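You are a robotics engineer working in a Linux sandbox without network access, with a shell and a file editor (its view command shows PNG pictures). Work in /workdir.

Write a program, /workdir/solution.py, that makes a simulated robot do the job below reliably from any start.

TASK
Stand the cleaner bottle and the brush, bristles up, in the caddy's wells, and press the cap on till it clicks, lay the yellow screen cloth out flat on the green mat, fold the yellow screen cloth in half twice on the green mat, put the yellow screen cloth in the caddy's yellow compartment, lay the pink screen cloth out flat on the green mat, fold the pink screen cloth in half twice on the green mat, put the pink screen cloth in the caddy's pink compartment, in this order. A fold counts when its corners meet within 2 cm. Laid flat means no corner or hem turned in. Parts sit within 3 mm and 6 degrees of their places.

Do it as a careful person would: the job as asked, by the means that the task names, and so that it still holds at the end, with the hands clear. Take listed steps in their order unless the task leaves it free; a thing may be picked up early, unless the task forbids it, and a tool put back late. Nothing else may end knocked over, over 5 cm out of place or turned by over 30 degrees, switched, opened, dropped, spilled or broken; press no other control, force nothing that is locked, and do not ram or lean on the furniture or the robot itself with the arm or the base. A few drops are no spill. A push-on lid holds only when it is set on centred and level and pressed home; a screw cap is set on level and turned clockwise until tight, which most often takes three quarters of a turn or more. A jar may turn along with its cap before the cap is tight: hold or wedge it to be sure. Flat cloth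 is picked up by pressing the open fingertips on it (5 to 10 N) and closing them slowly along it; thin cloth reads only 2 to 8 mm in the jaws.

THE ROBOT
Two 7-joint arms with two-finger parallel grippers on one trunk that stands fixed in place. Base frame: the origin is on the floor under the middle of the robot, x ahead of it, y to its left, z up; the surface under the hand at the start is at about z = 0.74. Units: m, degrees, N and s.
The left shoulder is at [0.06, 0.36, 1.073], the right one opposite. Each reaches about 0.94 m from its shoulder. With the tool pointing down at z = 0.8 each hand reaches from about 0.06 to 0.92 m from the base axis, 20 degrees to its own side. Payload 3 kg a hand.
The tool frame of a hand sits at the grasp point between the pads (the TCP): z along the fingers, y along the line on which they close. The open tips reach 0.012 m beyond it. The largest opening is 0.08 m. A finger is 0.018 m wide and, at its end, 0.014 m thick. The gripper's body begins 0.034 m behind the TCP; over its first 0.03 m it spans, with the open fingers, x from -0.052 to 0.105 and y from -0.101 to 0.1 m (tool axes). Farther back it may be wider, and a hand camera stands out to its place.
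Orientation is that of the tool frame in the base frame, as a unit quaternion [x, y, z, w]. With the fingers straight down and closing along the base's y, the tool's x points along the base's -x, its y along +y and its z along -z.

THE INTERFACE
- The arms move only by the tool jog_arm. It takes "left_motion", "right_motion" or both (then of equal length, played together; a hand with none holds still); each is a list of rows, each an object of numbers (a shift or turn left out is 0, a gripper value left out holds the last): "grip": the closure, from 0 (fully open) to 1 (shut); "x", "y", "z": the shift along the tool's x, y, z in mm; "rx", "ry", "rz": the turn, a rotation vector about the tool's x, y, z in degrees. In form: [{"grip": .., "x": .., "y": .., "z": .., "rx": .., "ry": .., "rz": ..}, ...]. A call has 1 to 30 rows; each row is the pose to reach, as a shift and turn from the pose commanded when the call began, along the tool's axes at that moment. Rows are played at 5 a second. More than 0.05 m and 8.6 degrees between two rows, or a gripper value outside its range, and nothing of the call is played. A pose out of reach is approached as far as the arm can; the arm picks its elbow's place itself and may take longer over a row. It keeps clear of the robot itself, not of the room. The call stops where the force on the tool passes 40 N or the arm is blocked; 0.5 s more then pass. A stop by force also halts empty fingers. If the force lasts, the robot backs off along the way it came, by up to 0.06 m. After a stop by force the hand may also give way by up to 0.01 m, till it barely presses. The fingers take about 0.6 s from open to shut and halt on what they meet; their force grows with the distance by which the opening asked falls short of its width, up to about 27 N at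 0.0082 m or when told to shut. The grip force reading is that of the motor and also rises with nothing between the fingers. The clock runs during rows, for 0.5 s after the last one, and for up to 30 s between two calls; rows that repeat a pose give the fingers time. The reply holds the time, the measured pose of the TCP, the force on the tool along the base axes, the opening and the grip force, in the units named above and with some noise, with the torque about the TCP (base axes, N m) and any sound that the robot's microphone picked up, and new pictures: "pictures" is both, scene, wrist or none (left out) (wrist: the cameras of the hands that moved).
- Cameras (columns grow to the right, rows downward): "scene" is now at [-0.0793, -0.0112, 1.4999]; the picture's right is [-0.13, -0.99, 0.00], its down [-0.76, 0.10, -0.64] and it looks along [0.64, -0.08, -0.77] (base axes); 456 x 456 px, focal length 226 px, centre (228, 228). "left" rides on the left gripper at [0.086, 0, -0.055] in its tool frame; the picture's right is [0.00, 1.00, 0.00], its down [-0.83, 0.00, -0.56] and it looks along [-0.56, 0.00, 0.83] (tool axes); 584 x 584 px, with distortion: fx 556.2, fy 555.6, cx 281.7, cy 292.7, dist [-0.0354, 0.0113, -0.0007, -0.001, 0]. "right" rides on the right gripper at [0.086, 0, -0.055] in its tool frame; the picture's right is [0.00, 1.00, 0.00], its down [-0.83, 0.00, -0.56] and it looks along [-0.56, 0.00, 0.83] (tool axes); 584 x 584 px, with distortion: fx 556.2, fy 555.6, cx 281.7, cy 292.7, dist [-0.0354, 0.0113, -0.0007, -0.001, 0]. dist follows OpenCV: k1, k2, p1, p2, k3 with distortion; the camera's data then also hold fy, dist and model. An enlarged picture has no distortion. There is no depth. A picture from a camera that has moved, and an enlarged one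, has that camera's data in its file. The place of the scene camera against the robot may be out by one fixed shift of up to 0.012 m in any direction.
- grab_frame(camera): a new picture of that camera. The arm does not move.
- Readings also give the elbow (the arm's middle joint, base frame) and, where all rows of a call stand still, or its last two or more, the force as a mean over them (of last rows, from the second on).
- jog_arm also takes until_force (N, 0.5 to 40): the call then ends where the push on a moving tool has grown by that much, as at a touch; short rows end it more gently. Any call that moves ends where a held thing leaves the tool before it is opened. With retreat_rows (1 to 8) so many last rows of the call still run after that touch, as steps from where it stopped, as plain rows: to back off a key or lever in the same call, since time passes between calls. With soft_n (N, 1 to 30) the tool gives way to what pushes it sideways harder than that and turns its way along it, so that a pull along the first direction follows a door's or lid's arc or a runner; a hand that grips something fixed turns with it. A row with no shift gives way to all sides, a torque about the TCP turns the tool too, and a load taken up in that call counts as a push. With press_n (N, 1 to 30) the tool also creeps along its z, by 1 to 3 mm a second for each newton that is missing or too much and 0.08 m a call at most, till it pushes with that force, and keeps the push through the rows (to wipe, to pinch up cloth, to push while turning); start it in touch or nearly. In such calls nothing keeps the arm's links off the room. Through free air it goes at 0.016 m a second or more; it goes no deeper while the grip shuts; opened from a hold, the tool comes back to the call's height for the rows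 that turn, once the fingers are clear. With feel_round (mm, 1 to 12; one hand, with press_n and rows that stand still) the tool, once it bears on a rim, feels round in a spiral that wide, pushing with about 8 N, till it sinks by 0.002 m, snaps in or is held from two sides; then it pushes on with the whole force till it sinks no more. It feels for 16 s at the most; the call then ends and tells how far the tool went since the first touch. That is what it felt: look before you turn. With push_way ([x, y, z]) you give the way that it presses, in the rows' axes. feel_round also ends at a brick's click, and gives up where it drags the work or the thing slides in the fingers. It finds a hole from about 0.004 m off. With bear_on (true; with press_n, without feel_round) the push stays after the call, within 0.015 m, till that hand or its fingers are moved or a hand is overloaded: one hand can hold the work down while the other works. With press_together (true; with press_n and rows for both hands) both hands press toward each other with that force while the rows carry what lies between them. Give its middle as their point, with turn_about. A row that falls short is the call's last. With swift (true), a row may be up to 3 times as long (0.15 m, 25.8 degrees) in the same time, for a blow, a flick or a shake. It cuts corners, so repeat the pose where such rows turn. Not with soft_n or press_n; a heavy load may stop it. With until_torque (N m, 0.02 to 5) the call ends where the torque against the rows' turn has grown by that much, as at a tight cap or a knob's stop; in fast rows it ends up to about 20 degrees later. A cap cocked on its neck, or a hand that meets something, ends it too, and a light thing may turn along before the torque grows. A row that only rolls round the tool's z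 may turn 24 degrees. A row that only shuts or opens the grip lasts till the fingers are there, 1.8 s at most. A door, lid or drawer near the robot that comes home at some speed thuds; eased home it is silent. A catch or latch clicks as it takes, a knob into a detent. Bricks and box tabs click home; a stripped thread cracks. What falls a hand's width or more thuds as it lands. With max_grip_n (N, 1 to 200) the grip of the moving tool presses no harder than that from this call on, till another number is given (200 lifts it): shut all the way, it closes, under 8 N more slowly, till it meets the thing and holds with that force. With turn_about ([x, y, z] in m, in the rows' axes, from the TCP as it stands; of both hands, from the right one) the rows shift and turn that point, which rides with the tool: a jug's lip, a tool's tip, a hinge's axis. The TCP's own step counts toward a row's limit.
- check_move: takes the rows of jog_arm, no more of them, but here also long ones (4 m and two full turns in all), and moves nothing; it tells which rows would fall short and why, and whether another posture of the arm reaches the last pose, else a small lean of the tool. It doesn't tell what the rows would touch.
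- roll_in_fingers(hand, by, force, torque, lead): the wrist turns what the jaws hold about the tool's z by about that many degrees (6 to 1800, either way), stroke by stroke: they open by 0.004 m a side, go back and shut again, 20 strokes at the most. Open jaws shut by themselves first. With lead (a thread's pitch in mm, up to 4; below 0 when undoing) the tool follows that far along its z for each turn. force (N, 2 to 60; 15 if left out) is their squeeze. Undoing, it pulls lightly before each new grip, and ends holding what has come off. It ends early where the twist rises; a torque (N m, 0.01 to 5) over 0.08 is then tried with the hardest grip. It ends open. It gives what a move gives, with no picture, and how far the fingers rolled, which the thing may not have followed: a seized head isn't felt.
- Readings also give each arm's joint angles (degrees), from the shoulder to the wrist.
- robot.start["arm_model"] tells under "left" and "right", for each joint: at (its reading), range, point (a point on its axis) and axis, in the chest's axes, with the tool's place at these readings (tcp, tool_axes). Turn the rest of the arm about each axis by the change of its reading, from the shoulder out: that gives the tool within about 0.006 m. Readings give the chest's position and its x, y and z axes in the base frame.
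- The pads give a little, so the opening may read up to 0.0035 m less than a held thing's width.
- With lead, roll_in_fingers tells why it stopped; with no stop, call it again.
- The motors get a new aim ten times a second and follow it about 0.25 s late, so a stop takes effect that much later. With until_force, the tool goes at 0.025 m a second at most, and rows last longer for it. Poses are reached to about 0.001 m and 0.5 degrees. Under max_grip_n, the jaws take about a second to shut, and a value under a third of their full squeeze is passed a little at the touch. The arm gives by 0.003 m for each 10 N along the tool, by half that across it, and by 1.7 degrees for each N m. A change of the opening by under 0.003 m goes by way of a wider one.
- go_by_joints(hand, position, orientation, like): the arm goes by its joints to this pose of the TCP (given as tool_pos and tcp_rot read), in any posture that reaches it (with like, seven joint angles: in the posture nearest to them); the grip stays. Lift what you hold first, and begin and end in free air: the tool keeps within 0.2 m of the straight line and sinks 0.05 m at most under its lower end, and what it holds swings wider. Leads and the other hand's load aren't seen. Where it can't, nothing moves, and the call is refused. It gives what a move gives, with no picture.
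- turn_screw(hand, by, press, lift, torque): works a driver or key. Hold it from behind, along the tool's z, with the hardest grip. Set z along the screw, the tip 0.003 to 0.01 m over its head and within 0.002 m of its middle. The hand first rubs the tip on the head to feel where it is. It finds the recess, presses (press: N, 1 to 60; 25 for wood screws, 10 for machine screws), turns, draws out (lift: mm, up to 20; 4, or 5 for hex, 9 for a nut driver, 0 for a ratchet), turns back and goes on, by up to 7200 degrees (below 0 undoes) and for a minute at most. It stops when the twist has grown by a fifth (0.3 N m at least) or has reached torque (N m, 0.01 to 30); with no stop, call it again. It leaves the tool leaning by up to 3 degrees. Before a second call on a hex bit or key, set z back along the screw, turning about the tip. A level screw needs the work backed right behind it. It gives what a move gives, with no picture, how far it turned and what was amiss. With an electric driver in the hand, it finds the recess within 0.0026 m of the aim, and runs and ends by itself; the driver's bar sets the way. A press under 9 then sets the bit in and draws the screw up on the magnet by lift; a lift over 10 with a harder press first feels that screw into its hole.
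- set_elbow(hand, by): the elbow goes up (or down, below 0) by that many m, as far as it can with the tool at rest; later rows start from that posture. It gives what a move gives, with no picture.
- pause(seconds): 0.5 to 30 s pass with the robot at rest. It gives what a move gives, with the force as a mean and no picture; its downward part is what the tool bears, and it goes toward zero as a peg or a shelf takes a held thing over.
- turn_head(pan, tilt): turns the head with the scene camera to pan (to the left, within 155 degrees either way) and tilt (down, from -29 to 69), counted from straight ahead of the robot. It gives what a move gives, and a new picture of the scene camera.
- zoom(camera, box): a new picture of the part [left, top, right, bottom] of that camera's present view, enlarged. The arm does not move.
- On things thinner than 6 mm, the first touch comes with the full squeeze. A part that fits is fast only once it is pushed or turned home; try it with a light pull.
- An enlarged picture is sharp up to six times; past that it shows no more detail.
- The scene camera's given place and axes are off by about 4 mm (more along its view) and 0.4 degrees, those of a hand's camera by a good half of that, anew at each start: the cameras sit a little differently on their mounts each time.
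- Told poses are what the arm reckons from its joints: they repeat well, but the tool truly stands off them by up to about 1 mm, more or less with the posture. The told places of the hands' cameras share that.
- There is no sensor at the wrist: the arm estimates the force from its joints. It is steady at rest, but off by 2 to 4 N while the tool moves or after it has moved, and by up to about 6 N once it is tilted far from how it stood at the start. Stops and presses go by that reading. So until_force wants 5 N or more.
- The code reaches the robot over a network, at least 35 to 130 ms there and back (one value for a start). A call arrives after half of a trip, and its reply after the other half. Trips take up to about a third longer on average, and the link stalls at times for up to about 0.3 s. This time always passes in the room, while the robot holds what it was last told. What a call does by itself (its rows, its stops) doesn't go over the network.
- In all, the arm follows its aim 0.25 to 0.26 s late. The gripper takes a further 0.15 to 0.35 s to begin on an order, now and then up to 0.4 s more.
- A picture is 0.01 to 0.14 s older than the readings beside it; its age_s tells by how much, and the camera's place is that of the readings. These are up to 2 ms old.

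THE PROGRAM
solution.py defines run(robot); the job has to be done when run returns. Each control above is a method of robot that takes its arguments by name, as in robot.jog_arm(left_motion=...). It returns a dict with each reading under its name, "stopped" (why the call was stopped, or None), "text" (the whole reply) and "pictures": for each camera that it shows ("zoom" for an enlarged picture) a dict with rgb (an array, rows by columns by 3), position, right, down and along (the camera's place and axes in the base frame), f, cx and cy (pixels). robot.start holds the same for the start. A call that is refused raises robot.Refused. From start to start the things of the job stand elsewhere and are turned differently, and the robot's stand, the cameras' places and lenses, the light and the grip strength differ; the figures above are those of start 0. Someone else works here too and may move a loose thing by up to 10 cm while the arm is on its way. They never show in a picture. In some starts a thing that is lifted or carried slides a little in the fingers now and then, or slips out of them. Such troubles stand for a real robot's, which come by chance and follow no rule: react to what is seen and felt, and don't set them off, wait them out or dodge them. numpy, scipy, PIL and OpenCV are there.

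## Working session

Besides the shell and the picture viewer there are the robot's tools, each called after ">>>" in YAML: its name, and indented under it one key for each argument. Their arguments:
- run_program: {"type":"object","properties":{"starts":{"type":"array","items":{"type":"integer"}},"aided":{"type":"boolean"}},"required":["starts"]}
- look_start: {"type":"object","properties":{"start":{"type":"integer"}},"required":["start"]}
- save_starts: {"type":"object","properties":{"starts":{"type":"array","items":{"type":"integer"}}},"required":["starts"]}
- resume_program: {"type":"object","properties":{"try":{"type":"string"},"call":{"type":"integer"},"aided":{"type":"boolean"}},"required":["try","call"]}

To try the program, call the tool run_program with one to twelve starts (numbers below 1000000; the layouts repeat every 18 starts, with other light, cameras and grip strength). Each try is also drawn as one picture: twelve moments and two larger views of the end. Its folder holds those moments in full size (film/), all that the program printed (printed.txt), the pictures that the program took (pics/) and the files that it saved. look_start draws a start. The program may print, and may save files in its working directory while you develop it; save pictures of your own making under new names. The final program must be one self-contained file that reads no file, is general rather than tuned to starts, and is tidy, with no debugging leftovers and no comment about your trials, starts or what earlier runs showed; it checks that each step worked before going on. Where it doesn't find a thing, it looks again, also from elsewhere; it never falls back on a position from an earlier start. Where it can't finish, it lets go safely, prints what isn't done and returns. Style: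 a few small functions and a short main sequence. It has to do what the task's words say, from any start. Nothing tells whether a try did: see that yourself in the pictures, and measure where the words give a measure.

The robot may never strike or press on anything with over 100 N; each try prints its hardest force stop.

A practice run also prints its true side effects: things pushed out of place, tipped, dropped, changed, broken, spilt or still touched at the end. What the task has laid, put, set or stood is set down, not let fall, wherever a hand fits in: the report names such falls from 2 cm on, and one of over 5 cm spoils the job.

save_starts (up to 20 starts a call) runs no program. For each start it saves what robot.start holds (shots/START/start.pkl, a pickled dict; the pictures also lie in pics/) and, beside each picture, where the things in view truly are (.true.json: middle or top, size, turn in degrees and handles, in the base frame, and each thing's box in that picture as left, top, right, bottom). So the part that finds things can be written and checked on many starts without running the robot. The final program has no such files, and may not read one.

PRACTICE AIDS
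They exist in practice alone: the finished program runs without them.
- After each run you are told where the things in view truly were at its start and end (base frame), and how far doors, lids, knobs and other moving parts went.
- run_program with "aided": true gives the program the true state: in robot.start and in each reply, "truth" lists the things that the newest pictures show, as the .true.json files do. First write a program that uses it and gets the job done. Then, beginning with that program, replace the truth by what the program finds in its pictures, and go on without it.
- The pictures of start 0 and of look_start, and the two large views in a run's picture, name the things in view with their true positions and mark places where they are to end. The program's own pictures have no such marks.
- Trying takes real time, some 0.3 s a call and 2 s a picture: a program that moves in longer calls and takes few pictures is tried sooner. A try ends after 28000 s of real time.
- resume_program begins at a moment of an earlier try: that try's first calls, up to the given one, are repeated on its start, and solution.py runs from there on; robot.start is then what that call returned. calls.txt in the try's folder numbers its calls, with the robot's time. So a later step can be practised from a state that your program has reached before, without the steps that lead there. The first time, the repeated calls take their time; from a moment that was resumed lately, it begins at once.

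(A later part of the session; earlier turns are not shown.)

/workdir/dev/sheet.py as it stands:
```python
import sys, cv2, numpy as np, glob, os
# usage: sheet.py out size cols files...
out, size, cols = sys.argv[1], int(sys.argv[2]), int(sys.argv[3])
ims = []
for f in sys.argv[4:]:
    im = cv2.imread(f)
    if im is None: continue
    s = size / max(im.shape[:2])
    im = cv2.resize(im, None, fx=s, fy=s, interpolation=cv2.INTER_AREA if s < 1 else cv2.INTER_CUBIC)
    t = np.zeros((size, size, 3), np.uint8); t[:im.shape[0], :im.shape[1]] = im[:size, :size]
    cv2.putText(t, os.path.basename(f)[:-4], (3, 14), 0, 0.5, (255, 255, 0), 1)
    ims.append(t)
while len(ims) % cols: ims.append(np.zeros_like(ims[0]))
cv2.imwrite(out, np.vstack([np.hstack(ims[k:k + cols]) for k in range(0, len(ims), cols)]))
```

>>> run_program:
  starts: [4,1,6,3,12,9,2,11]
  aided: true

```text
start 4: the program ran to its end; ended at 108 s after 27 calls; force stops 2, the hardest at 46 N; side effects: none; picture: runs/006_start4/film.png
truly, at the start (base frame, m): cleaning caddy middle [0.638, -0.298, 0.758], turned -96.0 degrees; screen cleaner bottle middle [0.588, -0.292, 0.803], turned -96.0 degrees; dusting brush middle [0.694, -0.244, 0.791], turned -96.0 degrees; bottle cap middle [0.501, -0.217, 0.76], turned 84.0 degrees; yellow screen cloth middle [0.489, 0.308, 0.758], its own corners [[0.429, 0.238, 0.741], [0.477, 0.314, 0.741], [0.534, 0.408, 0.741], [0.571, 0.335, 0.753]], 21% lying open; green mat top [0.607, -0.125, 0.74], turned -90.0 degrees; caddy's yellow compartment top [0.545, -0.26, 0.744], turned -96.0 degrees; pink screen cloth middle [0.725, 0.304, 0.761], its own corners [[0.634, 0.255, 0.741], [0.67, 0.363, 0.742], [0.682, 0.403, 0.769], [0.799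, 0.228, 0.767]], 27% lying open; caddy's pink compartment top [0.737, -0.282, 0.744], turned -96.0 degrees
truly, at the end (base frame, m): cleaning caddy middle [0.595, -0.278, 0.758], turned -92.0 degrees; screen cleaner bottle middle [0.544, -0.276, 0.803], turned -92.0 degrees; dusting brush middle [0.647, -0.219, 0.791], turned -92.0 degrees; bottle cap middle [0.452, -0.209, 0.76], turned 88.0 degrees; yellow screen cloth middle [0.517, 0.251, 0.753], its own corners [[0.589, 0.233, 0.741], [0.598, 0.272, 0.751], [0.39, 0.264, 0.741], [0.614, 0.256, 0.755]], 25% lying open; green mat top [0.607, -0.125, 0.74], turned -90.0 degrees; caddy's yellow compartment top [0.499, -0.248, 0.744], turned -92.0 degrees; pink screen cloth middle [0.725, 0.304, 0.761], its own corners [[0.634, 0.255, 0.741], [0.67, 0.363, 0.742], [0.682, 0.403, 0.769], [0.799, 0.228, 0.767]], 27% lying open; caddy's pink compartment top [0.693, -0.254, 0.744], turned -92.0 degrees
sep 0.328 -> 0.39 0.002 0.002 [1.1, -3.6, -0.1] [0.2, 2.7, -0.4]
sep 0.229 -> 0.421 0.0129 0.0129 [0.2, -0.4, 0.3] [1.2, 1.2, 0.9]
sep 0.214 -> 0.42 0.0036 0.0 [-0.6, -0.6, 0.7] [0.7, 1.1, 1.3]
stopped: stopped in row 19 (right hand): the force on the tool passed its limit at 46 N (the readin

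start 1: the program ran to its end; ended at 53 s after 13 calls; force stops 0; side effects: none; picture: runs/006_start1/film.png
truly, at the start (base frame, m): cleaning caddy middle [0.597, -0.235, 0.758], turned -82.0 degrees; screen cleaner bottle middle [0.547, -0.242, 0.803], turned -82.0 degrees; dusting brush middle [0.638, -0.168, 0.791], turned -82.0 degrees; bottle cap middle [0.444, -0.191, 0.76], turned 98.0 degrees; yellow screen cloth middle [0.438, 0.358, 0.758], its own corners [[0.378, 0.289, 0.741], [0.427, 0.364, 0.741], [0.484, 0.458, 0.741], [0.521, 0.385, 0.753]], 21% lying open; green mat top [0.557, -0.075, 0.74], turned -90.0 degrees; caddy's yellow compartment top [0.497, -0.222, 0.744], turned -82.0 degrees; pink screen cloth middle [0.72, 0.359, 0.76], its own corners [[0.653, 0.307, 0.777], [0.654, 0.413, 0.741], [0.693, 0.491, 0.765], [0.781, 0.287, 0.759]], 30% lying open; caddy's pink compartment top [0.689, -0.194, 0.744], turned -82.0 degrees; orange t-shirt middle [0.521, -0.546, 0.793], its own corners (two of the hem, then the upper outer ends) [[0.641, -0.526, 0.795], [0.637, -0.591, 0.79], [0.55, -0.617, 0.791], [0.555, -0.475, 0.793]], the middle of its top edge [0.646, -0.547, 0.789], 28% lying open
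truly, at the end (base frame, m): cleaning caddy middle [0.597, -0.235, 0.758], turned -82.0 degrees; yellow screen cloth middle [0.483, -0.098, 0.763], its own corners [[0.533, -0.18, 0.745], [0.323, -0.064, 0.741], [0.57, -0.036, 0.758], [0.531, -0.046, 0.748]], 33% lying open; green mat top [0.557, -0.075, 0.74], turned -90.0 degrees; pink screen cloth middle [0.72, 0.359, 0.76], its own corners [[0.653, 0.307, 0.777], [0.654, 0.413, 0.741], [0.693, 0.491, 0.765], [0.781, 0.287, 0.759]], 30% lying open
sep 0.245 -> 0.42 0.0 0.0025 [-0.6, -1.1, -0.6] [0.4, 2.2, 0.6]

start 6: the program ran to its end; ended at 73 s after 20 calls; force stops 0; side effects: none; picture: runs/006_start6/film.png
truly, at the start (base frame, m): cleaning caddy middle [0.636, -0.284, 0.758], turned -89.0 degrees; screen cleaner bottle middle [0.586, -0.285, 0.803], turned -89.0 degrees; dusting brush middle [0.685, -0.223, 0.791], turned -89.0 degrees; bottle cap middle [0.49, -0.222, 0.76], turned 91.0 degrees; yellow screen cloth middle [0.538, 0.308, 0.758], its own corners [[0.478, 0.239, 0.741], [0.527, 0.314, 0.741], [0.584, 0.408, 0.741], [0.621, 0.335, 0.753]], 21% lying open; green mat top [0.657, -0.125, 0.74], turned -90.0 degrees; caddy's yellow compartment top [0.538, -0.259, 0.744], turned -89.0 degrees; pink screen cloth middle [0.819, 0.345, 0.759], its own corners [[0.737, 0.296, 0.775], [0.736, 0.402, 0.741], [0.779, 0.456, 0.768], [0.885, 0.268, 0.752]], 30% lying open; caddy's pink compartment top [0.732, -0.255, 0.744], turned -89.0 degrees; orange t-shirt middle [0.621, -0.596, 0.793], its own corners (two of the hem, then the upper outer ends) [[0.741, -0.576, 0.795], [0.737, -0.641, 0.79], [0.65, -0.667, 0.791], [0.655, -0.525, 0.793]], the middle of its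 top edge [0.746, -0.597, 0.789], 28% lying open; folded orange t-shirt middle [0.63, -0.603, 0.771], turned -89.0 degrees; folded orange t-shirt middle [0.639, -0.598, 0.75], turned -91.0 degrees
truly, at the end (base frame, m): cleaning caddy middle [0.64, -0.291, 0.758], turned -88.0 degrees; screen cleaner bottle middle [0.589, -0.291, 0.803], turned -88.0 degrees; dusting brush middle [0.688, -0.229, 0.791], turned -88.0 degrees; bottle cap middle [0.493, -0.23, 0.76], turned 92.0 degrees; yellow screen cloth middle [0.594, 0.261, 0.752], its own corners [[0.67, 0.176, 0.751], [0.672, 0.298, 0.788], [0.475, 0.228, 0.772], [0.636, 0.189, 0.758]], 34% lying open; green mat top [0.657, -0.125, 0.74], turned -90.0 degrees; caddy's yellow compartment top [0.542, -0.267, 0.744], turned -88.0 degrees; pink screen cloth middle [0.819, 0.345, 0.759], its own corners [[0.737, 0.296, 0.775], [0.736, 0.402, 0.741], [0.779, 0.456, 0.768], [0.885, 0.268, 0.752]], 30% lying open; caddy's pink compartment top [0.736, -0.261, 0.744], turned -88.0 degrees
sep 0.198 -> 0.268 0.0023 0.0023 [1.0, -1.8, 0.8] [1.3, 2.9, -0.2]
sep 0.214 -> 0.421 0.0018 0.0 [0.6, 1.4, 0.7] [1.0, 2.0, -1.3]

start 3: the program ran to its end; ended at 89 s after 27 calls; force stops 2, the hardest at 40 N; side effects: none; picture: runs/006_start3/film.png
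truly, at the start (base frame, m): cleaning caddy middle [0.591, -0.241, 0.758], turned -90.0 degrees; screen cleaner bottle middle [0.541, -0.241, 0.803], turned -90.0 degrees; dusting brush middle [0.641, -0.181, 0.791], turned -90.0 degrees; bottle cap middle [0.446, -0.176, 0.76], turned 90.0 degrees; yellow screen cloth middle [0.489, 0.358, 0.758], its own corners [[0.429, 0.288, 0.741], [0.477, 0.364, 0.741], [0.534, 0.458, 0.741], [0.571, 0.385, 0.753]], 21% lying open; green mat top [0.607, -0.075, 0.74], turned -90.0 degrees; caddy's yellow compartment top [0.494, -0.214, 0.744], turned -90.0 degrees; pink screen cloth middle [0.725, 0.354, 0.761], its own corners [[0.634, 0.305, 0.741], [0.67, 0.413, 0.742], [0.682, 0.453, 0.769], [0.799, 0.278, 0.767]], 27% lying open; caddy's pink compartment top [0.688, -0.214, 0.744], turned -90.0 degrees; orange t-shirt middle [0.57, -0.547, 0.793], its own corners (two of the hem, then the upper outer ends) [[0.691, -0.526, 0.795], [0.687, -0.591, 0.79], [0.6, -0.618, 0.791], [0.605, -0.475, 0.793]], the middle of its top edge [0.696, -0.547, 0.789], 28% lying open; folded orange t-shirt middle [0.58, -0.553, 0.771], turned -89.0 degrees; folded orange t-shirt middle [0.588, -0.548, 0.75], turned -91.0 degrees
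truly, at the end (base frame, m): cleaning caddy middle [0.59, -0.241, 0.758], turned -90.0 degrees; screen cleaner bottle middle [0.54, -0.241, 0.803], turned -90.0 degrees; dusting brush middle [0.639, -0.18, 0.791], turned -90.0 degrees; bottle cap middle [0.444, -0.177, 0.76], turned 90.0 degrees; yellow screen cloth middle [0.436, 0.067, 0.753], its own corners [[0.45, -0.012, 0.741], [0.371, 0.012, 0.741], [0.391, 0.257, 0.747], [0.509, 0.035, 0.756]], 32% lying open; green mat top [0.607, -0.075, 0.74], turned -90.0 degrees; caddy's yellow compartment top [0.493, -0.214, 0.744], turned -90.0 degrees; pink screen cloth middle [0.725, 0.354, 0.761], its own corners [[0.634, 0.305, 0.741], [0.67, 0.413, 0.742], [0.682, 0.453, 0.769], [0.799, 0.278, 0.767]], 27% lying open; caddy's pink compartment top [0.687, -0.213, 0.744], turned -90.0 degrees
sep 0.258 -> 0.276 0.0026 0.0047 [0.5, -3.3, 0.9] [-1.4, 2.0, 0.3]
sep 0.22 -> 0.421 0.0337 0.0335 [0.8, -1.5, 0.7] [-1.5, 0.8, -1.5]
stopped: stopped in row 18 (right hand): the force on the tool passed its limit at 40 N (the readin
sep 0.249 -> 0.261 0.0027 0.0121 [-0.8, -1.9, 1.2] [-0.5, 3.2, -0.8]

start 12: the program ran to its end; ended at 69 s after 20 calls; force stops 0; side effects: none; picture: runs/006_start12/film.png
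truly, at the start (base frame, m): cleaning caddy middle [0.635, -0.235, 0.758], turned -90.0 degrees; screen cleaner bottle middle [0.585, -0.235, 0.803], turned -90.0 degrees; dusting brush middle [0.685, -0.175, 0.791], turned -90.0 degrees; bottle cap middle [0.49, -0.17, 0.76], turned 90.0 degrees; yellow screen cloth middle [0.539, 0.408, 0.758], its own corners [[0.479, 0.338, 0.741], [0.527, 0.414, 0.741], [0.584, 0.508, 0.741], [0.621, 0.435, 0.753]], 21% lying open; green mat top [0.657, -0.025, 0.74], turned -90.0 degrees; caddy's yellow compartment top [0.538, -0.208, 0.744], turned -90.0 degrees; pink screen cloth middle [0.775, 0.404, 0.761], its own corners [[0.684, 0.355, 0.741], [0.72, 0.463, 0.742], [0.732, 0.503, 0.769], [0.849, 0.328, 0.767]], 27% lying open; caddy's pink compartment top [0.732, -0.208, 0.744], turned -90.0 degrees
truly, at the end (base frame, m): cleaning caddy middle [0.635, -0.235, 0.758], turned -90.0 degrees; screen cleaner bottle middle [0.585, -0.235, 0.803], turned -90.0 degrees; dusting brush middle [0.685, -0.175, 0.791], turned -90.0 degrees; bottle cap middle [0.49, -0.17, 0.76], turned 90.0 degrees; yellow screen cloth middle [0.616, 0.005, 0.757], its own corners [[0.422, -0.042, 0.755], [0.703, -0.039, 0.748], [0.638, 0.039, 0.741], [0.691, -0.058, 0.741]], 30% lying open; green mat top [0.657, -0.025, 0.74], turned -90.0 degrees; caddy's yellow compartment top [0.538, -0.208, 0.744], turned -90.0 degrees; pink screen cloth middle [0.775, 0.404, 0.761], its own corners [[0.684, 0.355, 0.741], [0.72, 0.463, 0.742], [0.732, 0.503, 0.769], [0.849, 0.328, 0.767]], 27% lying open; caddy's pink compartment top [0.732, -0.208, 0.744], turned -90.0 degrees
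sep 0.263 -> 0.321 0.0042 0.0024 [1.1, -3.9, -0.7] [2.3, 1.3, -2.5]
sep 0.227 -> 0.42 0.0 0.003 [2.3, -1.6, -0.3] [1.6, -3.8, -1.0]

start 9: the program ran to its end; ended at 73 s after 20 calls; force stops 2, the hardest at 40 N; side effects: none; picture: runs/006_start9/film.png
truly, at the start (base frame, m): cleaning caddy middle [0.605, -0.295, 0.758], turned -93.0 degrees; screen cleaner bottle middle [0.555, -0.293, 0.803], turned -93.0 degrees; dusting brush middle [0.658, -0.238, 0.791], turned -93.0 degrees; bottle cap middle [0.464, -0.224, 0.76], turned 87.0 degrees; yellow screen cloth middle [0.488, 0.308, 0.758], its own corners [[0.428, 0.239, 0.741], [0.477, 0.314, 0.741], [0.534, 0.408, 0.741], [0.571, 0.335, 0.753]], 21% lying open; green mat top [0.607, -0.125, 0.74], turned -90.0 degrees; caddy's yellow compartment top [0.51, -0.264, 0.744], turned -93.0 degrees; pink screen cloth middle [0.725, 0.304, 0.761], its own corners [[0.634, 0.255, 0.741], [0.67, 0.363, 0.742], [0.682, 0.404, 0.769], [0.798, 0.228, 0.767]], 27% lying open; caddy's pink compartment top [0.704, -0.273, 0.744], turned -93.0 degrees; orange t-shirt middle [0.571, -0.596, 0.793], its own corners (two of the hem, then the upper outer ends) [[0.691, -0.576, 0.795], [0.687, -0.641, 0.79], [0.6, -0.667, 0.791], [0.605, -0.525, 0.793]], the middle of its top edge [0.696, -0.597, 0.789], 28% lying open; folded orange t-shirt middle [0.58, -0.603, 0.771], turned -89.0 degrees; folded orange t-shirt middle [0.589, -0.598, 0.75], turned -91.0 degrees
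truly, at the end (base frame, m): cleaning caddy middle [0.597, -0.297, 0.758], turned -90.0 degrees; screen cleaner bottle middle [0.547, -0.296, 0.803], turned -90.0 degrees; dusting brush middle [0.647, -0.237, 0.791], turned -90.0 degrees; bottle cap middle [0.452, -0.23, 0.76], turned 90.0 degrees; yellow screen cloth middle [0.572, 0.231, 0.755], its own corners [[0.633, 0.198, 0.741], [0.577, 0.2, 0.741], [0.385, 0.251, 0.741], [0.569, 0.331, 0.741]], 32% lying open; green mat top [0.607, -0.125, 0.74], turned -90.0 degrees; caddy's yellow compartment top [0.5, -0.27, 0.744], turned -90.0 degrees; pink screen cloth middle [0.724, 0.305, 0.761], its own corners [[0.623, 0.264, 0.741], [0.669, 0.364, 0.741], [0.684, 0.409, 0.771], [0.797, 0.228, 0.768]], 28% lying open; caddy's pink compartment top [0.694, -0.27, 0.744], turned -90.0 degrees
sep 0.216 -> 0.42 0.0198 0.0199 [0.3, 0.3, 0.1] [-0.9, -0.4, -0.3]
stopped: stopped in row 19 (right hand): the force on the tool passed its limit at 40 N (the readin
sep 0.226 -> 0.419 0.0026 0.0 [0.6, -0.2, 0.4] [-1.1, 0.4, 0.0]

start 2: the program ran to its end; ended at 23 s after 7 calls; force stops 0; side effects: none; picture: runs/006_start2/film.png
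truly, at the start (base frame, m): cleaning caddy middle [0.675, -0.334, 0.758], turned -80.0 degrees; screen cleaner bottle middle [0.626, -0.342, 0.803], turned -80.0 degrees; dusting brush middle [0.714, -0.266, 0.791], turned -80.0 degrees; bottle cap middle [0.521, -0.295, 0.76], turned 100.0 degrees; yellow screen cloth middle [0.539, 0.258, 0.758], its own corners [[0.479, 0.188, 0.741], [0.527, 0.264, 0.741], [0.584, 0.358, 0.741], [0.621, 0.285, 0.753]], 21% lying open; green mat top [0.657, -0.175, 0.74], turned -90.0 degrees; caddy's yellow compartment top [0.575, -0.324, 0.744], turned -80.0 degrees; pink screen cloth middle [0.824, 0.206, 0.759], its own corners [[0.733, 0.167, 0.765], [0.771, 0.276, 0.741], [0.799, 0.341, 0.743], [0.884, 0.149, 0.741]], 35% lying open; caddy's pink compartment top [0.766, -0.29, 0.744], turned -80.0 degrees; orange t-shirt middle [0.62, -0.647, 0.793], its own corners (two of the hem, then the upper outer ends) [[0.741, -0.626, 0.795], [0.737, -0.691, 0.79], [0.65, -0.718, 0.791], [0.655, -0.575, 0.793]], the middle of its top edge [0.746, -0.647, 0.789], 28% lying open
truly, at the end (base frame, m): cleaning caddy middle [0.675, -0.334, 0.758], turned -80.0 degrees; screen cleaner bottle middle [0.626, -0.342, 0.803], turned -80.0 degrees; dusting brush middle [0.714, -0.266, 0.791], turned -80.0 degrees; bottle cap middle [0.521, -0.295, 0.76], turned 100.0 degrees; yellow screen cloth middle [0.53, 0.277, 0.755], its own corners [[0.471, 0.2, 0.742], [0.515, 0.274, 0.741], [0.594, 0.382, 0.741], [0.622, 0.301, 0.752]], 21% lying open; green mat top [0.657, -0.175, 0.74], turned -90.0 degrees; caddy's yellow compartment top [0.575, -0.324, 0.744], turned -80.0 degrees; pink screen cloth middle [0.824, 0.206, 0.759],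 its own corners [[0.733, 0.167, 0.765], [0.771, 0.276, 0.741], [0.799, 0.341, 0.743], [0.884, 0.149, 0.741]], 35% lying open; caddy's pink compartment top [0.766, -0.29, 0.744], turned -80.0 degrees
stopped: stopped in row 3 (left hand): the held thing left the tool; the commanded pose is now the

start 11: the program ran to its end; ended at 22 s after 6 calls; force stops 0; side effects: none; picture: runs/006_start11/film.png
truly, at the start (base frame, m): cleaning caddy middle [0.591, -0.297, 0.758], turned -91.0 degrees; screen cleaner bottle middle [0.541, -0.297, 0.803], turned -91.0 degrees; dusting brush middle [0.642, -0.238, 0.791], turned -91.0 degrees; bottle cap middle [0.447, -0.23, 0.76], turned 89.0 degrees; yellow screen cloth middle [0.488, 0.308, 0.758], its own corners [[0.428, 0.239, 0.741], [0.477, 0.314, 0.741], [0.534, 0.408, 0.741], [0.571, 0.335, 0.753]], 21% lying open; green mat top [0.607, -0.125, 0.74], turned -90.0 degrees; caddy's yellow compartment top [0.494, -0.269, 0.744], turned -91.0 degrees; pink screen cloth middle [0.78, 0.312, 0.757], its own corners [[0.734, 0.241, 0.776], [0.727, 0.384, 0.741], [0.773, 0.438, 0.769], [0.853, 0.269, 0.741]], 31% lying open; caddy's pink compartment top [0.688, -0.272, 0.744], turned -91.0 degrees; orange t-shirt middle [0.571, -0.596, 0.793], its own corners (two of the hem, then the upper outer ends) [[0.691, -0.576, 0.795], [0.687, -0.641, 0.79], [0.6, -0.667, 0.791], [0.605, -0.525, 0.793]], the middle of its top edge [0.696, -0.597, 0.789], 28% lying open; folded orange t-shirt middle [0.58, -0.603, 0.771], turned -89.0 degrees; folded orange t-shirt middle [0.589, -0.598, 0.75], turned -91.0 degrees
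truly, at the end (base frame, m): cleaning caddy middle [0.591, -0.297, 0.758], turned -91.0 degrees; screen cleaner bottle middle [0.541, -0.297, 0.803], turned -91.0 degrees; dusting brush middle [0.642, -0.238, 0.791], turned -91.0 degrees; bottle cap middle [0.447, -0.23, 0.76], turned 89.0 degrees; yellow screen cloth middle [0.486, 0.322, 0.754], its own corners [[0.423, 0.244, 0.742], [0.474, 0.316, 0.741], [0.511, 0.433, 0.741], [0.576, 0.357, 0.752]], 23% lying open; green mat top [0.607, -0.125, 0.74], turned -90.0 degrees; caddy's yellow compartment top [0.494, -0.269, 0.744], turned -91.0 degrees; pink screen cloth middle [0.78, 0.312, 0.757], its own corners [[0.734, 0.241, 0.776], [0.727, 0.384, 0.741], [0.773, 0.438, 0.769], [0.853, 0.269, 0.741]], 31% lying open; caddy's pink compartment top [0.688, -0.272, 0.744], turned -91.0 degrees
```

```bash
cd /workdir; F=""; for s in 4 1 6 3; do for k in 0 1 2 3; do f=runs/006_start$s/o$k.png; [ -f $f ] && F="$F $f" || F="$F start0/pics/000_scene.png"; done; done; python3 dev/sheet.py view/s.png 400 4 $F; F=""; for s in 12 9 2 11; do for k in 0 1 2 3; do f=runs/006_start$s/o$k.png; [ -f $f ] && F="$F $f" || F="$F start0/pics/000_scene.png"; done; done; python3 dev/sheet.py view/s2.png 400 4 $F; ls runs/006_start4
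```

```text
calls.txt
film
film.png
log.jsonl
o0.png
o1.png
o2.png
o3.png
pics
printed.txt
solution.py
```

View /workdir/view/s.png

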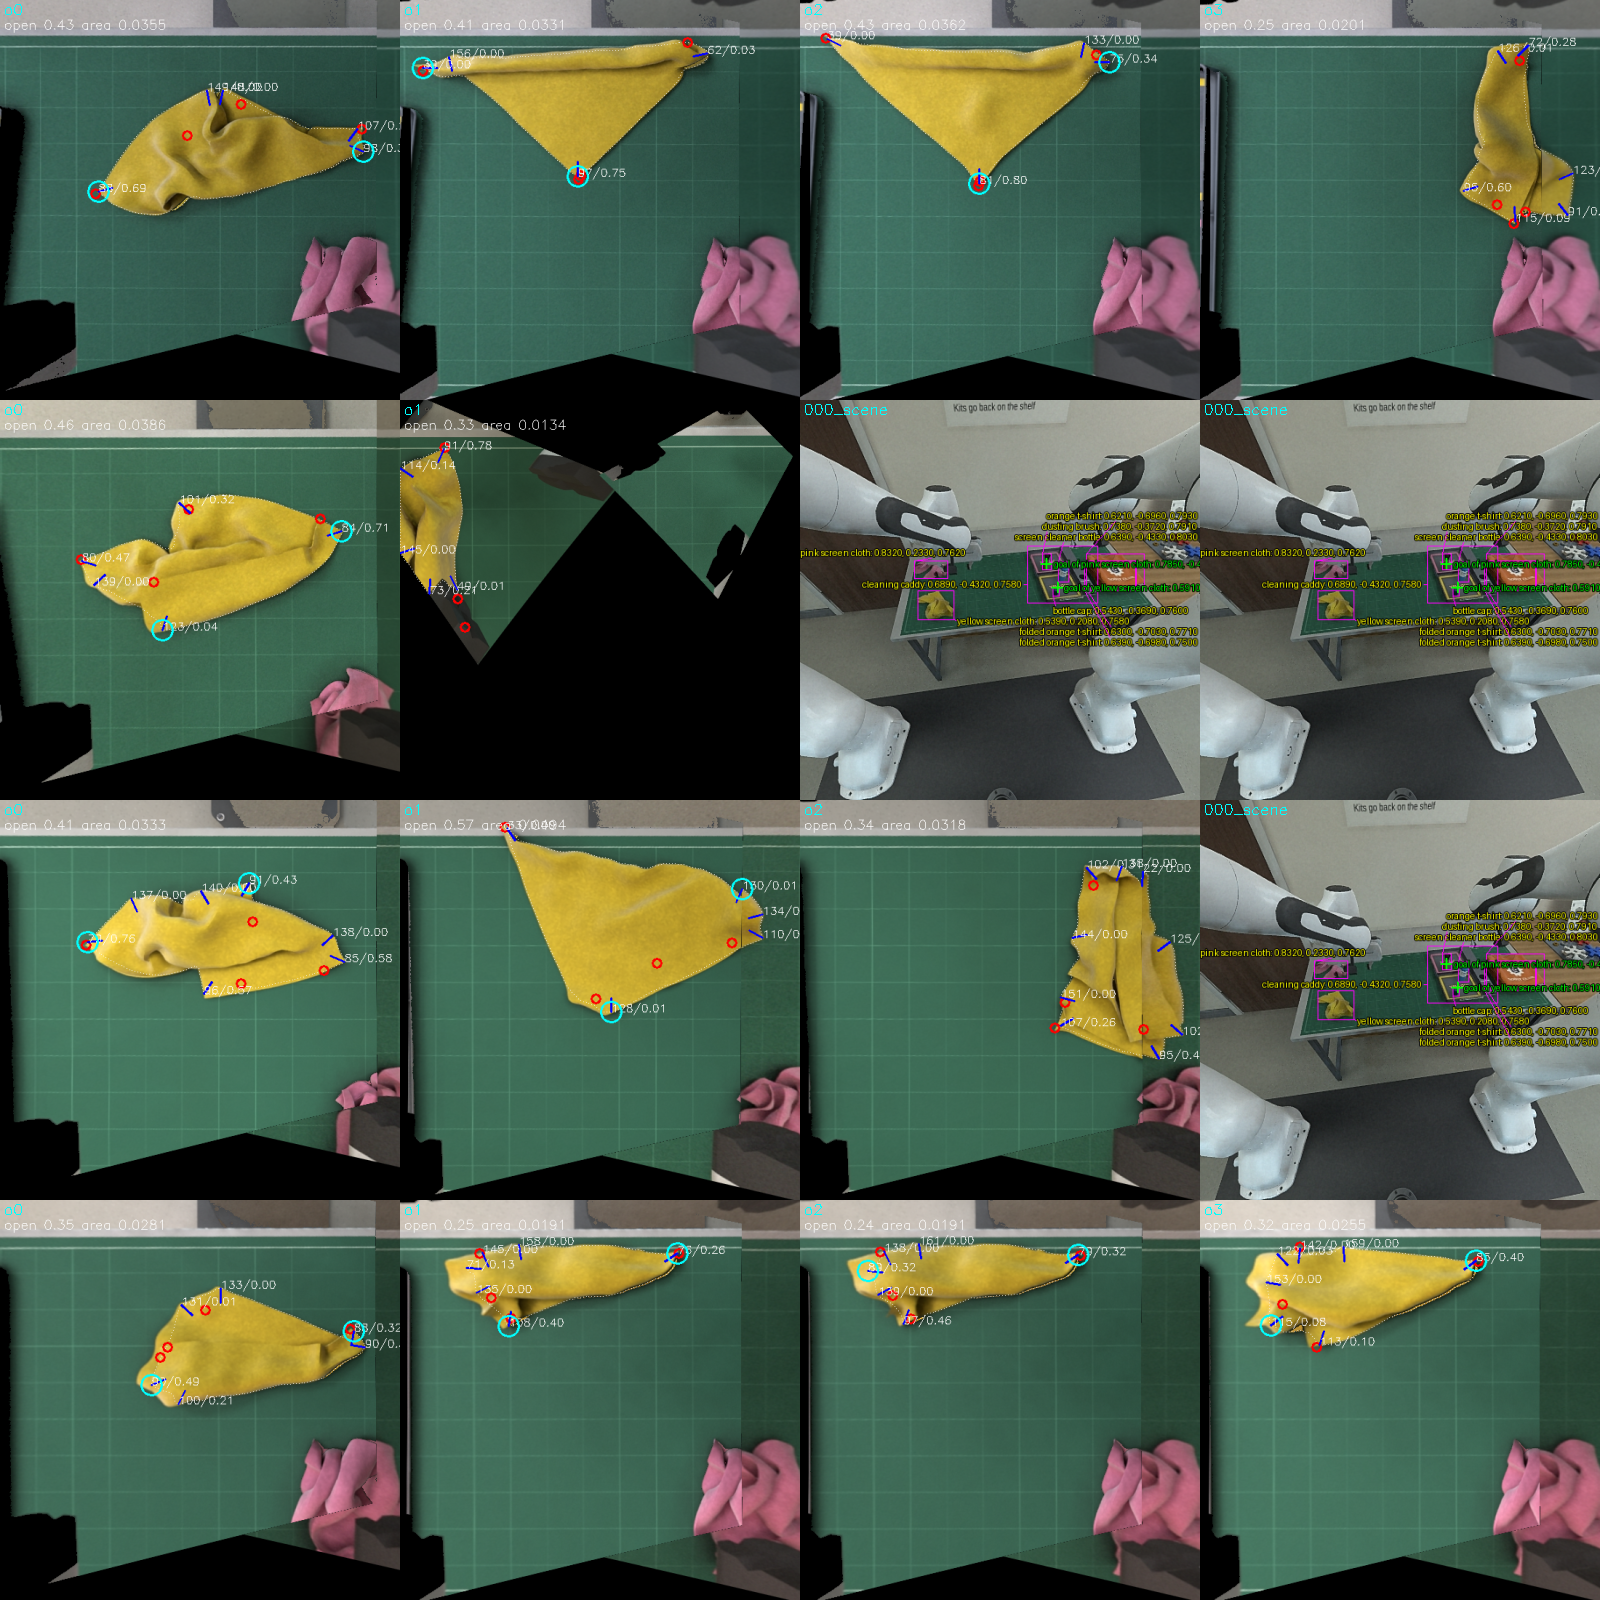

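```bash
cd /workdir; cat > dev/showlog.py <<'EOF'
import sys, json
f = sys.argv[1]; a = int(sys.argv[2]) if len(sys.argv) > 2 else 0; b = int(sys.argv[3]) if len(sys.argv) > 3 else 99999
J = len(sys.argv) > 4
for l in open(f + '/log.jsonl'):
    d = json.loads(l)
    if not a <= d['n'] <= b: continue
    if 'note' in d: print('   #', d['note'][:230]); continue
    r = d['reply']; s = f"{d['n']} {d['call'][:5]} t={r.get('time','')}"
    for h in ('left', 'right'):
        if h + '_motion' in d['args'] or d['args'].get('hand') == h:
            if h + '_tool_pos' in r: s += f" {h[0].upper()}{r[h+'_tool_pos']} w={r[h+'_width']*1000:.1f} g={r[h+'_finger_force']} F={r[h+'_ft_force']}".replace(', ', ',') + (str([round(x) for x in r[h+'_joint angles']]) if J else '')
    if r.get('stopped'): s += ' STOP ' + r['stopped'][11:110]
    for k in r:
        if 'sound' in k or 'hear' in k: s += f' {k}={r[k]}'
    print(s)
EOF
python3 dev/showlog.py runs/006_start4 0 20 | grep -v '# pinch'; python3 dev/showlog.py runs/006_start2 3 4;  python3 dev/showlog.py runs/006_start11 3 4
```

```text
1 jog_a t=3.6 L[0.5235,0.3851,0.8997] w=39.9 g=0.1 F=[0.1,-1.6,0.3] R[0.4504,-0.3,1.1002] w=39.9 g=0.1 F=[0.8,0.6,-0.9]
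2 jog_a t=5.1 L[0.5239,0.385,0.7608] w=39.9 g=0.1 F=[-0.9,0.0,-0.2]
3 jog_a t=13.7 L[0.5247,0.3857,0.7543] w=3.3 g=11.4 F=[-3.2,-0.7,7.3]
4 jog_a t=19.0 L[0.5072,-0.1065,1.1571] w=3.3 g=11.3 F=[0.6,1.5,-0.1]
5 jog_a t=29.8 L[0.5074,0.3044,0.8384] w=32.3 g=0.0 F=[0.1,-0.3,-0.7]
6 jog_a t=32.3 L[0.5084,0.2504,1.1141] w=79.9 g=0.0 F=[0.0,-0.1,-0.5] R[0.5073,-0.0235,1.1131] w=79.9 g=0.2 F=[0.6,0.2,0.4]
   # look0 [[0.574, -0.044, 0.741], [0.493, 0.082, 0.741], [0.484, 0.322, 0.741], [0.45, 0.157, 0.741]] 0.43
7 jog_a t=35.7 L[0.5064,0.3067,0.76] w=39.9 g=0.0 F=[-0.6,0.0,1.2] R[0.5649,-0.0169,0.7605] w=39.9 g=0.1 F=[0.9,-0.4,-0.1]
8 jog_a t=41.3 L[0.5063,0.3061,0.7545] w=2.0 g=42.4 F=[1.1,-2.3,4.8] R[0.5654,-0.0164,0.7538] w=2.0 g=42.0 F=[-1.3,-1.4,6.7]
9 jog_a t=44.0 L[0.6793,0.2177,1.0658] w=2.0 g=41.9 F=[0.1,-1.1,-0.5] R[0.676,-0.0885,1.0663] w=2.0 g=42.0 F=[0.1,-0.2,0.1]
10 jog_a t=46.8 L[0.6767,0.26,1.0692] w=2.0 g=41.9 F=[1.1,-3.6,-0.1] R[0.6769,-0.1304,1.07] w=2.0 g=42.0 F=[0.2,2.7,-0.4] STOP row 11 (right hand): the force on the tool changed by as much as was asked; the commanded pose now 
11 zoom t=
12 jog_a t=53.4 L[0.3884,0.2666,0.8396] w=32.0 g=0.1 F=[0.0,0.1,-0.1] R[0.3878,-0.1352,0.8399] w=32.0 g=0.0 F=[-0.7,-1.0,0.2]
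13 jog_a t=56.1 L[0.5352,0.2014,1.1139] w=79.9 g=0.0 F=[0.4,-0.8,-1.2] R[0.5364,-0.0712,1.1128] w=79.9 g=0.0 F=[1.4,-0.4,-0.8]
   # look1 [[0.404, -0.144, 0.76], [0.548, 0.073, 0.743], [0.366, 0.22, 0.741], [0.553, 0.07, 0.745]] 0.41
14 jog_a t=59.7 L[0.5263,0.0698,0.7599] w=39.9 g=0.1 F=[-0.2,-0.8,0.1] R[0.4006,-0.1219,0.7598] w=39.9 g=0.0 F=[-0.6,-0.2,1.1]
15 jog_a t=62.7 L[0.527,0.0703,0.7551] w=10.9 g=0.6 F=[-0.9,0.0,2.5] R[0.4009,-0.1224,0.7524] w=12.9 g=0.0 F=[-0.1,0.1,0.8] STOP row 9 (right hand): the force on the tool passed its limit at 40 N (the readings are from after the
16 jog_a t=66.3 L[0.6763,0.1703,1.0695] w=12.9 g=0.1 F=[0.2,-1.0,0.4] R[0.6771,-0.0384,1.0697] w=12.9 g=0.1 F=[-1.7,-0.3,0.1]
17 jog_a t=71.2 L[0.6766,0.2756,1.07] w=12.9 g=0.1 F=[0.2,-0.4,0.3] R[0.6769,-0.1452,1.0699] w=12.9 g=0.0 F=[1.2,1.2,0.9]
18 zoom t=
19 jog_a t=77.0 L[0.3859,0.2797,0.8401] w=32.0 g=0.1 F=[0.9,0.8,-0.1] R[0.3866,-0.1491,0.8391] w=31.7 g=0.1 F=[0.5,-0.2,-1.2]
20 jog_a t=79.1 L[0.5371,0.2022,1.1142] w=79.9 g=0.1 F=[0.0,-0.2,-1.0] R[0.5373,-0.0718,1.1144] w=79.9 g=0.1 F=[-0.2,-0.6,1.0]
   # look2 [[0.36, -0.139, 0.75], [0.556, 0.072, 0.742], [0.382, 0.232, 0.741], [0.563, 0.07, 0.745]] 0.43
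3 jog_a t=8.5 L[0.573,0.3357,0.7552] w=0.0 g=23.2 F=[-0.8,0.3,7.0]
   # pinch ['t=8.5 left pos=[0.573, 0.3357, 0.7552] F=[-0.8, 0.3, 7.0] w=0.0 ff=23.2']
4 jog_a t=9.6 L[0.5731,0.3358,0.7874] w=0.0 g=23.4 F=[-0.7,-1.4,2.1] STOP row 3 (left hand): the held thing left the tool; the commanded pose is now the measured one
3 jog_a t=8.3 L[0.5239,0.3858,0.7545] w=6.8 g=0.1 F=[-1.0,-1.1,1.6] STOP row 10 (left hand): the held thing left the tool; the commanded pose is now the measured one
   # pinch ['t=8.3 left pos=[0.5239, 0.3858, 0.7545] F=[-1.0, -1.1, 1.6] w=0.0068 ff=0.1']
4 jog_a t=13.8 L[0.5063,-0.1045,1.1601] w=6.8 g=0.0 F=[-0.5,-0.9,-0.1]
```

```bash
cd /workdir; which gcc cc g++ clang tcc rustc go; python3 -c "import numba" 2>&1 | tail -1; python3 - <<'EOF'
import json
for s in (4,3):
    t0=0
    for l in open(f'runs/006_start{s}/log.jsonl'):
        d=json.loads(l)
        if 'note' in d or d['call']!='jog_arm' or d['n']>16: continue
        r=d['reply']; n=max(v[0] for k,v in d['args'].items() if k.endswith('motion'))
        print(s,d['n'],'rows',n,'dt',round(r['time']-t0,1),'exp',round(n*.2+.6,1),[round(x,2) for x in r['left_tool_pos']],[round(x) for x in r['left_joint angles']],[round(x,2) for x in r['right_tool_pos']],[round(x) for x in r['right_joint angles']]); t0=r['time']
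EOF
python3 - <<'EOF'
import json
for l in open('/workdir/runs/006_start4/log.jsonl'):
    d=json.loads(l)
    if d['n']==3 and 'call' in d: print(d['reply']['text'][-900:])
EOF
```

```text
ModuleNotFoundError: No module named 'numba'
4 1 rows 14 dt 3.6 exp 3.4 [0.52, 0.39, 0.9] [0, 3, -3, 144, 0, 33, -118] [0.45, -0.3, 1.1] [17, -28, -8, 142, -4, 66, -48]
4 2 rows 5 dt 1.5 exp 1.6 [0.52, 0.39, 0.76] [-1, 25, -1, 142, 2, 13, -118] [0.45, -0.3, 1.1] [17, -29, -8, 143, -4, 66, -48]
4 3 rows 12 dt 8.6 exp 3.0 [0.52, 0.39, 0.75] [-2, 27, -1, 141, 2, 12, -119] [0.45, -0.3, 1.1] [17, -28, -8, 143, -4, 66, -48]
4 4 rows 24 dt 5.3 exp 5.4 [0.51, -0.11, 1.16] [24, 18, 27, 84, -8, 80, -39] [0.45, -0.3, 1.1] [17, -29, -8, 143, -4, 66, -48]
4 5 rows 27 dt 10.8 exp 6.0 [0.51, 0.3, 0.84] [-9, 11, 15, 147, -8, 23, -77] [0.45, -0.3, 1.1] [17, -28, -8, 143, -4, 66, -48]
4 6 rows 6 dt 2.5 exp 1.8 [0.51, 0.25, 1.11] [-4, -16, 19, 129, -3, 69, -75] [0.51, -0.02, 1.11] [31, 4, 8, 107, -7, 75, -48]
4 7 rows 10 dt 3.4 exp 2.6 [0.51, 0.31, 0.76] [-3, 25, 7, 144, -16, 12, -96] [0.56, -0.02, 0.76] [28, 40, 6, 111, -8, 30, -64]
4 8 rows 12 dt 5.6 exp 3.0 [0.51, 0.31, 0.75] [-3, 26, 7, 144, -16, 11, -96] [0.57, -0.02, 0.75] [27, 41, 6, 111, -8, 29, -64]
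4 9 rows 11 dt 2.7 exp 2.8 [0.68, 0.22, 1.07] [-2, 16, 17, 98, -6, 67, -74] [0.68, -0.09, 1.07] [19, 23, 6, 88, -3, 70, -64]
4 10 rows 12 dt 2.8 exp 3.0 [0.68, 0.26, 1.07] [-6, 14, 16, 101, -4, 65, -78] [0.68, -0.13, 1.07] [16, 20, 6, 92, -2, 68, -68]
4 12 rows 24 dt 6.6 exp 5.4 [0.39, 0.27, 0.84] [0, -3, 16, 166, 2, 16, -31] [0.39, -0.14, 0.84] [30, 4, 4, 157, -1, 19, -9]
4 13 rows 7 dt 2.7 exp 2.0 [0.54, 0.2, 1.11] [6, -8, 14, 121, -6, 70, -68] [0.54, -0.07, 1.11] [28, 3, 5, 108, -7, 74, -55]
4 14 rows 15 dt 3.6 exp 3.6 [0.53, 0.07, 0.76] [22, 34, 9, 125, -13, 23, 41] [0.4, -0.12, 0.76] [32, 22, 2, 150, -5, 8, -50]
4 15 rows 12 dt 3.0 exp 3.0 [0.53, 0.07, 0.76] [22, 34, 8, 124, -13, 22, 41] [0.4, -0.12, 0.75] [32, 23, 2, 150, -5, 7, -50]
4 16 rows 15 dt 3.6 exp 3.6 [0.68, 0.17, 1.07] [-2, 18, 21, 96, -7, 67, -69] [0.68, -0.04, 1.07] [24, 27, 4, 80, -2, 73, -62]
3 1 rows 14 dt 3.5 exp 3.4 [0.52, 0.44, 0.9] [0, 4, -9, 143, 1, 34, -124] [0.45, -0.3, 1.1] [13, -29, -4, 143, -2, 65, -50]
3 2 rows 5 dt 1.7 exp 1.6 [0.52, 0.44, 0.76] [-4, 26, -4, 140, 8, 13, -129] [0.45, -0.3, 1.1] [13, -28, -4, 143, -2, 65, -50]
3 3 rows 12 dt 3.3 exp 3.0 [0.53, 0.44, 0.76] [-4, 26, -4, 140, 8, 13, -129] [0.45, -0.3, 1.1] [13, -28, -4, 143, -2, 65, -50]
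3 4 rows 24 dt 6.2 exp 5.4 [0.5, -0.05, 1.16] [18, 9, 27, 95, -4, 77, -4] [0.45, -0.3, 1.1] [13, -28, -4, 143, -2, 65, -50]
3 5 rows 27 dt 7.1 exp 6.0 [0.51, 0.35, 0.84] [-12, 10, 12, 147, -6, 23, -45] [0.45, -0.3, 1.1] [13, -28, -4, 143, -2, 65, -50]
3 6 rows 7 dt 2.7 exp 2.0 [0.51, 0.3, 1.11] [-5, -18, 14, 132, -4, 68, -80] [0.51, 0.03, 1.11] [28, 10, 16, 99, -9, 77, -44]
3 7 rows 13 dt 4.0 exp 3.2 [0.51, 0.36, 0.76] [-8, 24, 6, 144, -12, 12, -1] [0.55, 0.1, 0.76] [30, 50, 15, 94, -18, 38, -59]
3 8 rows 12 dt 4.4 exp 3.0 [0.51, 0.36, 0.75] [-8, 26, 6, 144, -12, 11, -1] [0.55, 0.11, 0.76] [30, 50, 15, 93, -18, 39, -59]
3 9 rows 14 dt 3.4 exp 3.4 [0.68, 0.23, 1.07] [-9, 16, 23, 99, -7, 66, -74] [0.68, -0.0, 1.07] [19, 31, 14, 76, -8, 74, -56]
3 10 rows 19 dt 1.8 exp 4.4 [0.68, 0.25, 1.07] [-10, 15, 22, 100, -6, 66, -76] [0.68, -0.02, 1.07] [18, 29, 14, 79, -7, 73, -57]
3 12 rows 24 dt 5.8 exp 5.4 [0.39, 0.26, 0.84] [-6, -2, 24, 166, 4, 15, -30] [0.39, -0.03, 0.84] [34, 12, 11, 144, -6, 24, 5]
3 13 rows 7 dt 2.1 exp 2.0 [0.54, 0.25, 1.11] [-2, -11, 17, 124, -6, 69, -74] [0.54, -0.02, 1.11] [26, 8, 12, 101, -9, 76, -49]
3 14 rows 16 dt 3.8 exp 3.8 [0.39, 0.24, 0.76] [11, 18, 4, 160, -23, 2, -21] [0.46, 0.03, 0.76] [42, 34, 2, 124, -2, 23, 55]
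3 15 rows 12 dt 2.0 exp 3.0 [0.39, 0.24, 0.75] [13, 20, 1, 160, -24, 1, -20] [0.46, 0.03, 0.76] [42, 34, 2, 123, -2, 23, 56]
3 16 rows 17 dt 4.7 exp 4.0 [0.68, 0.22, 1.07] [-6, 16, 21, 99, -6, 66, -73] [0.68, 0.01, 1.07] [21, 34, 14, 72, -8, 76, -55]
time: 13.7
left_tool_pos: [0.5247, 0.3857, 0.7543]
left_tcp_rot: [0.84, 0.543, 0.002, 0.001]
left_ft_force: [-3.2, -0.7, 7.3]
left_mean force: [-2.3, -0.56, 6.61]
left_wrist_torque: [0.06, -0.08, -0.05]
left_width: 0.0033
left_finger_force: 11.4
left_joint angles: [-2.2, 26.6, -0.7, 141.2, 1.6, 12.0, -118.6]
left_elbow: [0.2751, 0.3691, 1.3191]
right_tool_pos: [0.4498, -0.3002, 1.1]
right_tcp_rot: [-0.5, 0.866, 0.0, 0.0]
right_ft_force: [0.2, 0.5, 0.3]
right_mean force: [0.81, 0.16, 0.57]
right_wrist_torque: [0.08, -0.07, 0.08]
right_width: 0.0399
right_finger_force: 0.1
right_joint angles: [17.3, -28.5, -7.7, 142.6, -4.0, 65.8, -47.8]
right_elbow: [-0.0121, -0.3941, 1.3902]
left joints allow a turn about the tool's z of: [140.0, -280.0]
chest position: [-0.0004, -0.0002, 1.0728]
chest axes: [[1.0, 0.0, 0.0002], [0.0, 1.0, 0.0001], [-0.0002, -0.0001, 1.0]]
head pan, tilt: [-7.8, 46.4]which: no gcc in (/usr/local/sbin:/usr/local/bin:/usr/sbin:/usr/bin:/sbin:/bin)
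which: no cc in (/usr/local/sbin:/usr/local/bin:/usr/sbin:/usr/bin:/sbin:/bin)
which: no g++ in (/usr/local/sbin:/usr/local/bin:/usr/sbin:/usr/bin:/sbin:/bin)
which: no clang in (/usr/local/sbin:/usr/local/bin:/usr/sbin:/usr/bin:/sbin:/bin)
which: no tcc in (/usr/local/sbin:/usr/local/bin:/usr/sbin:/usr/bin:/sbin:/bin)
which: no rustc in (/usr/local/sbin:/usr/local/bin:/usr/sbin:/usr/bin:/sbin:/bin)
which: no go in (/usr/local/sbin:/usr/local/bin:/usr/sbin:/usr/bin:/sbin:/bin)
```

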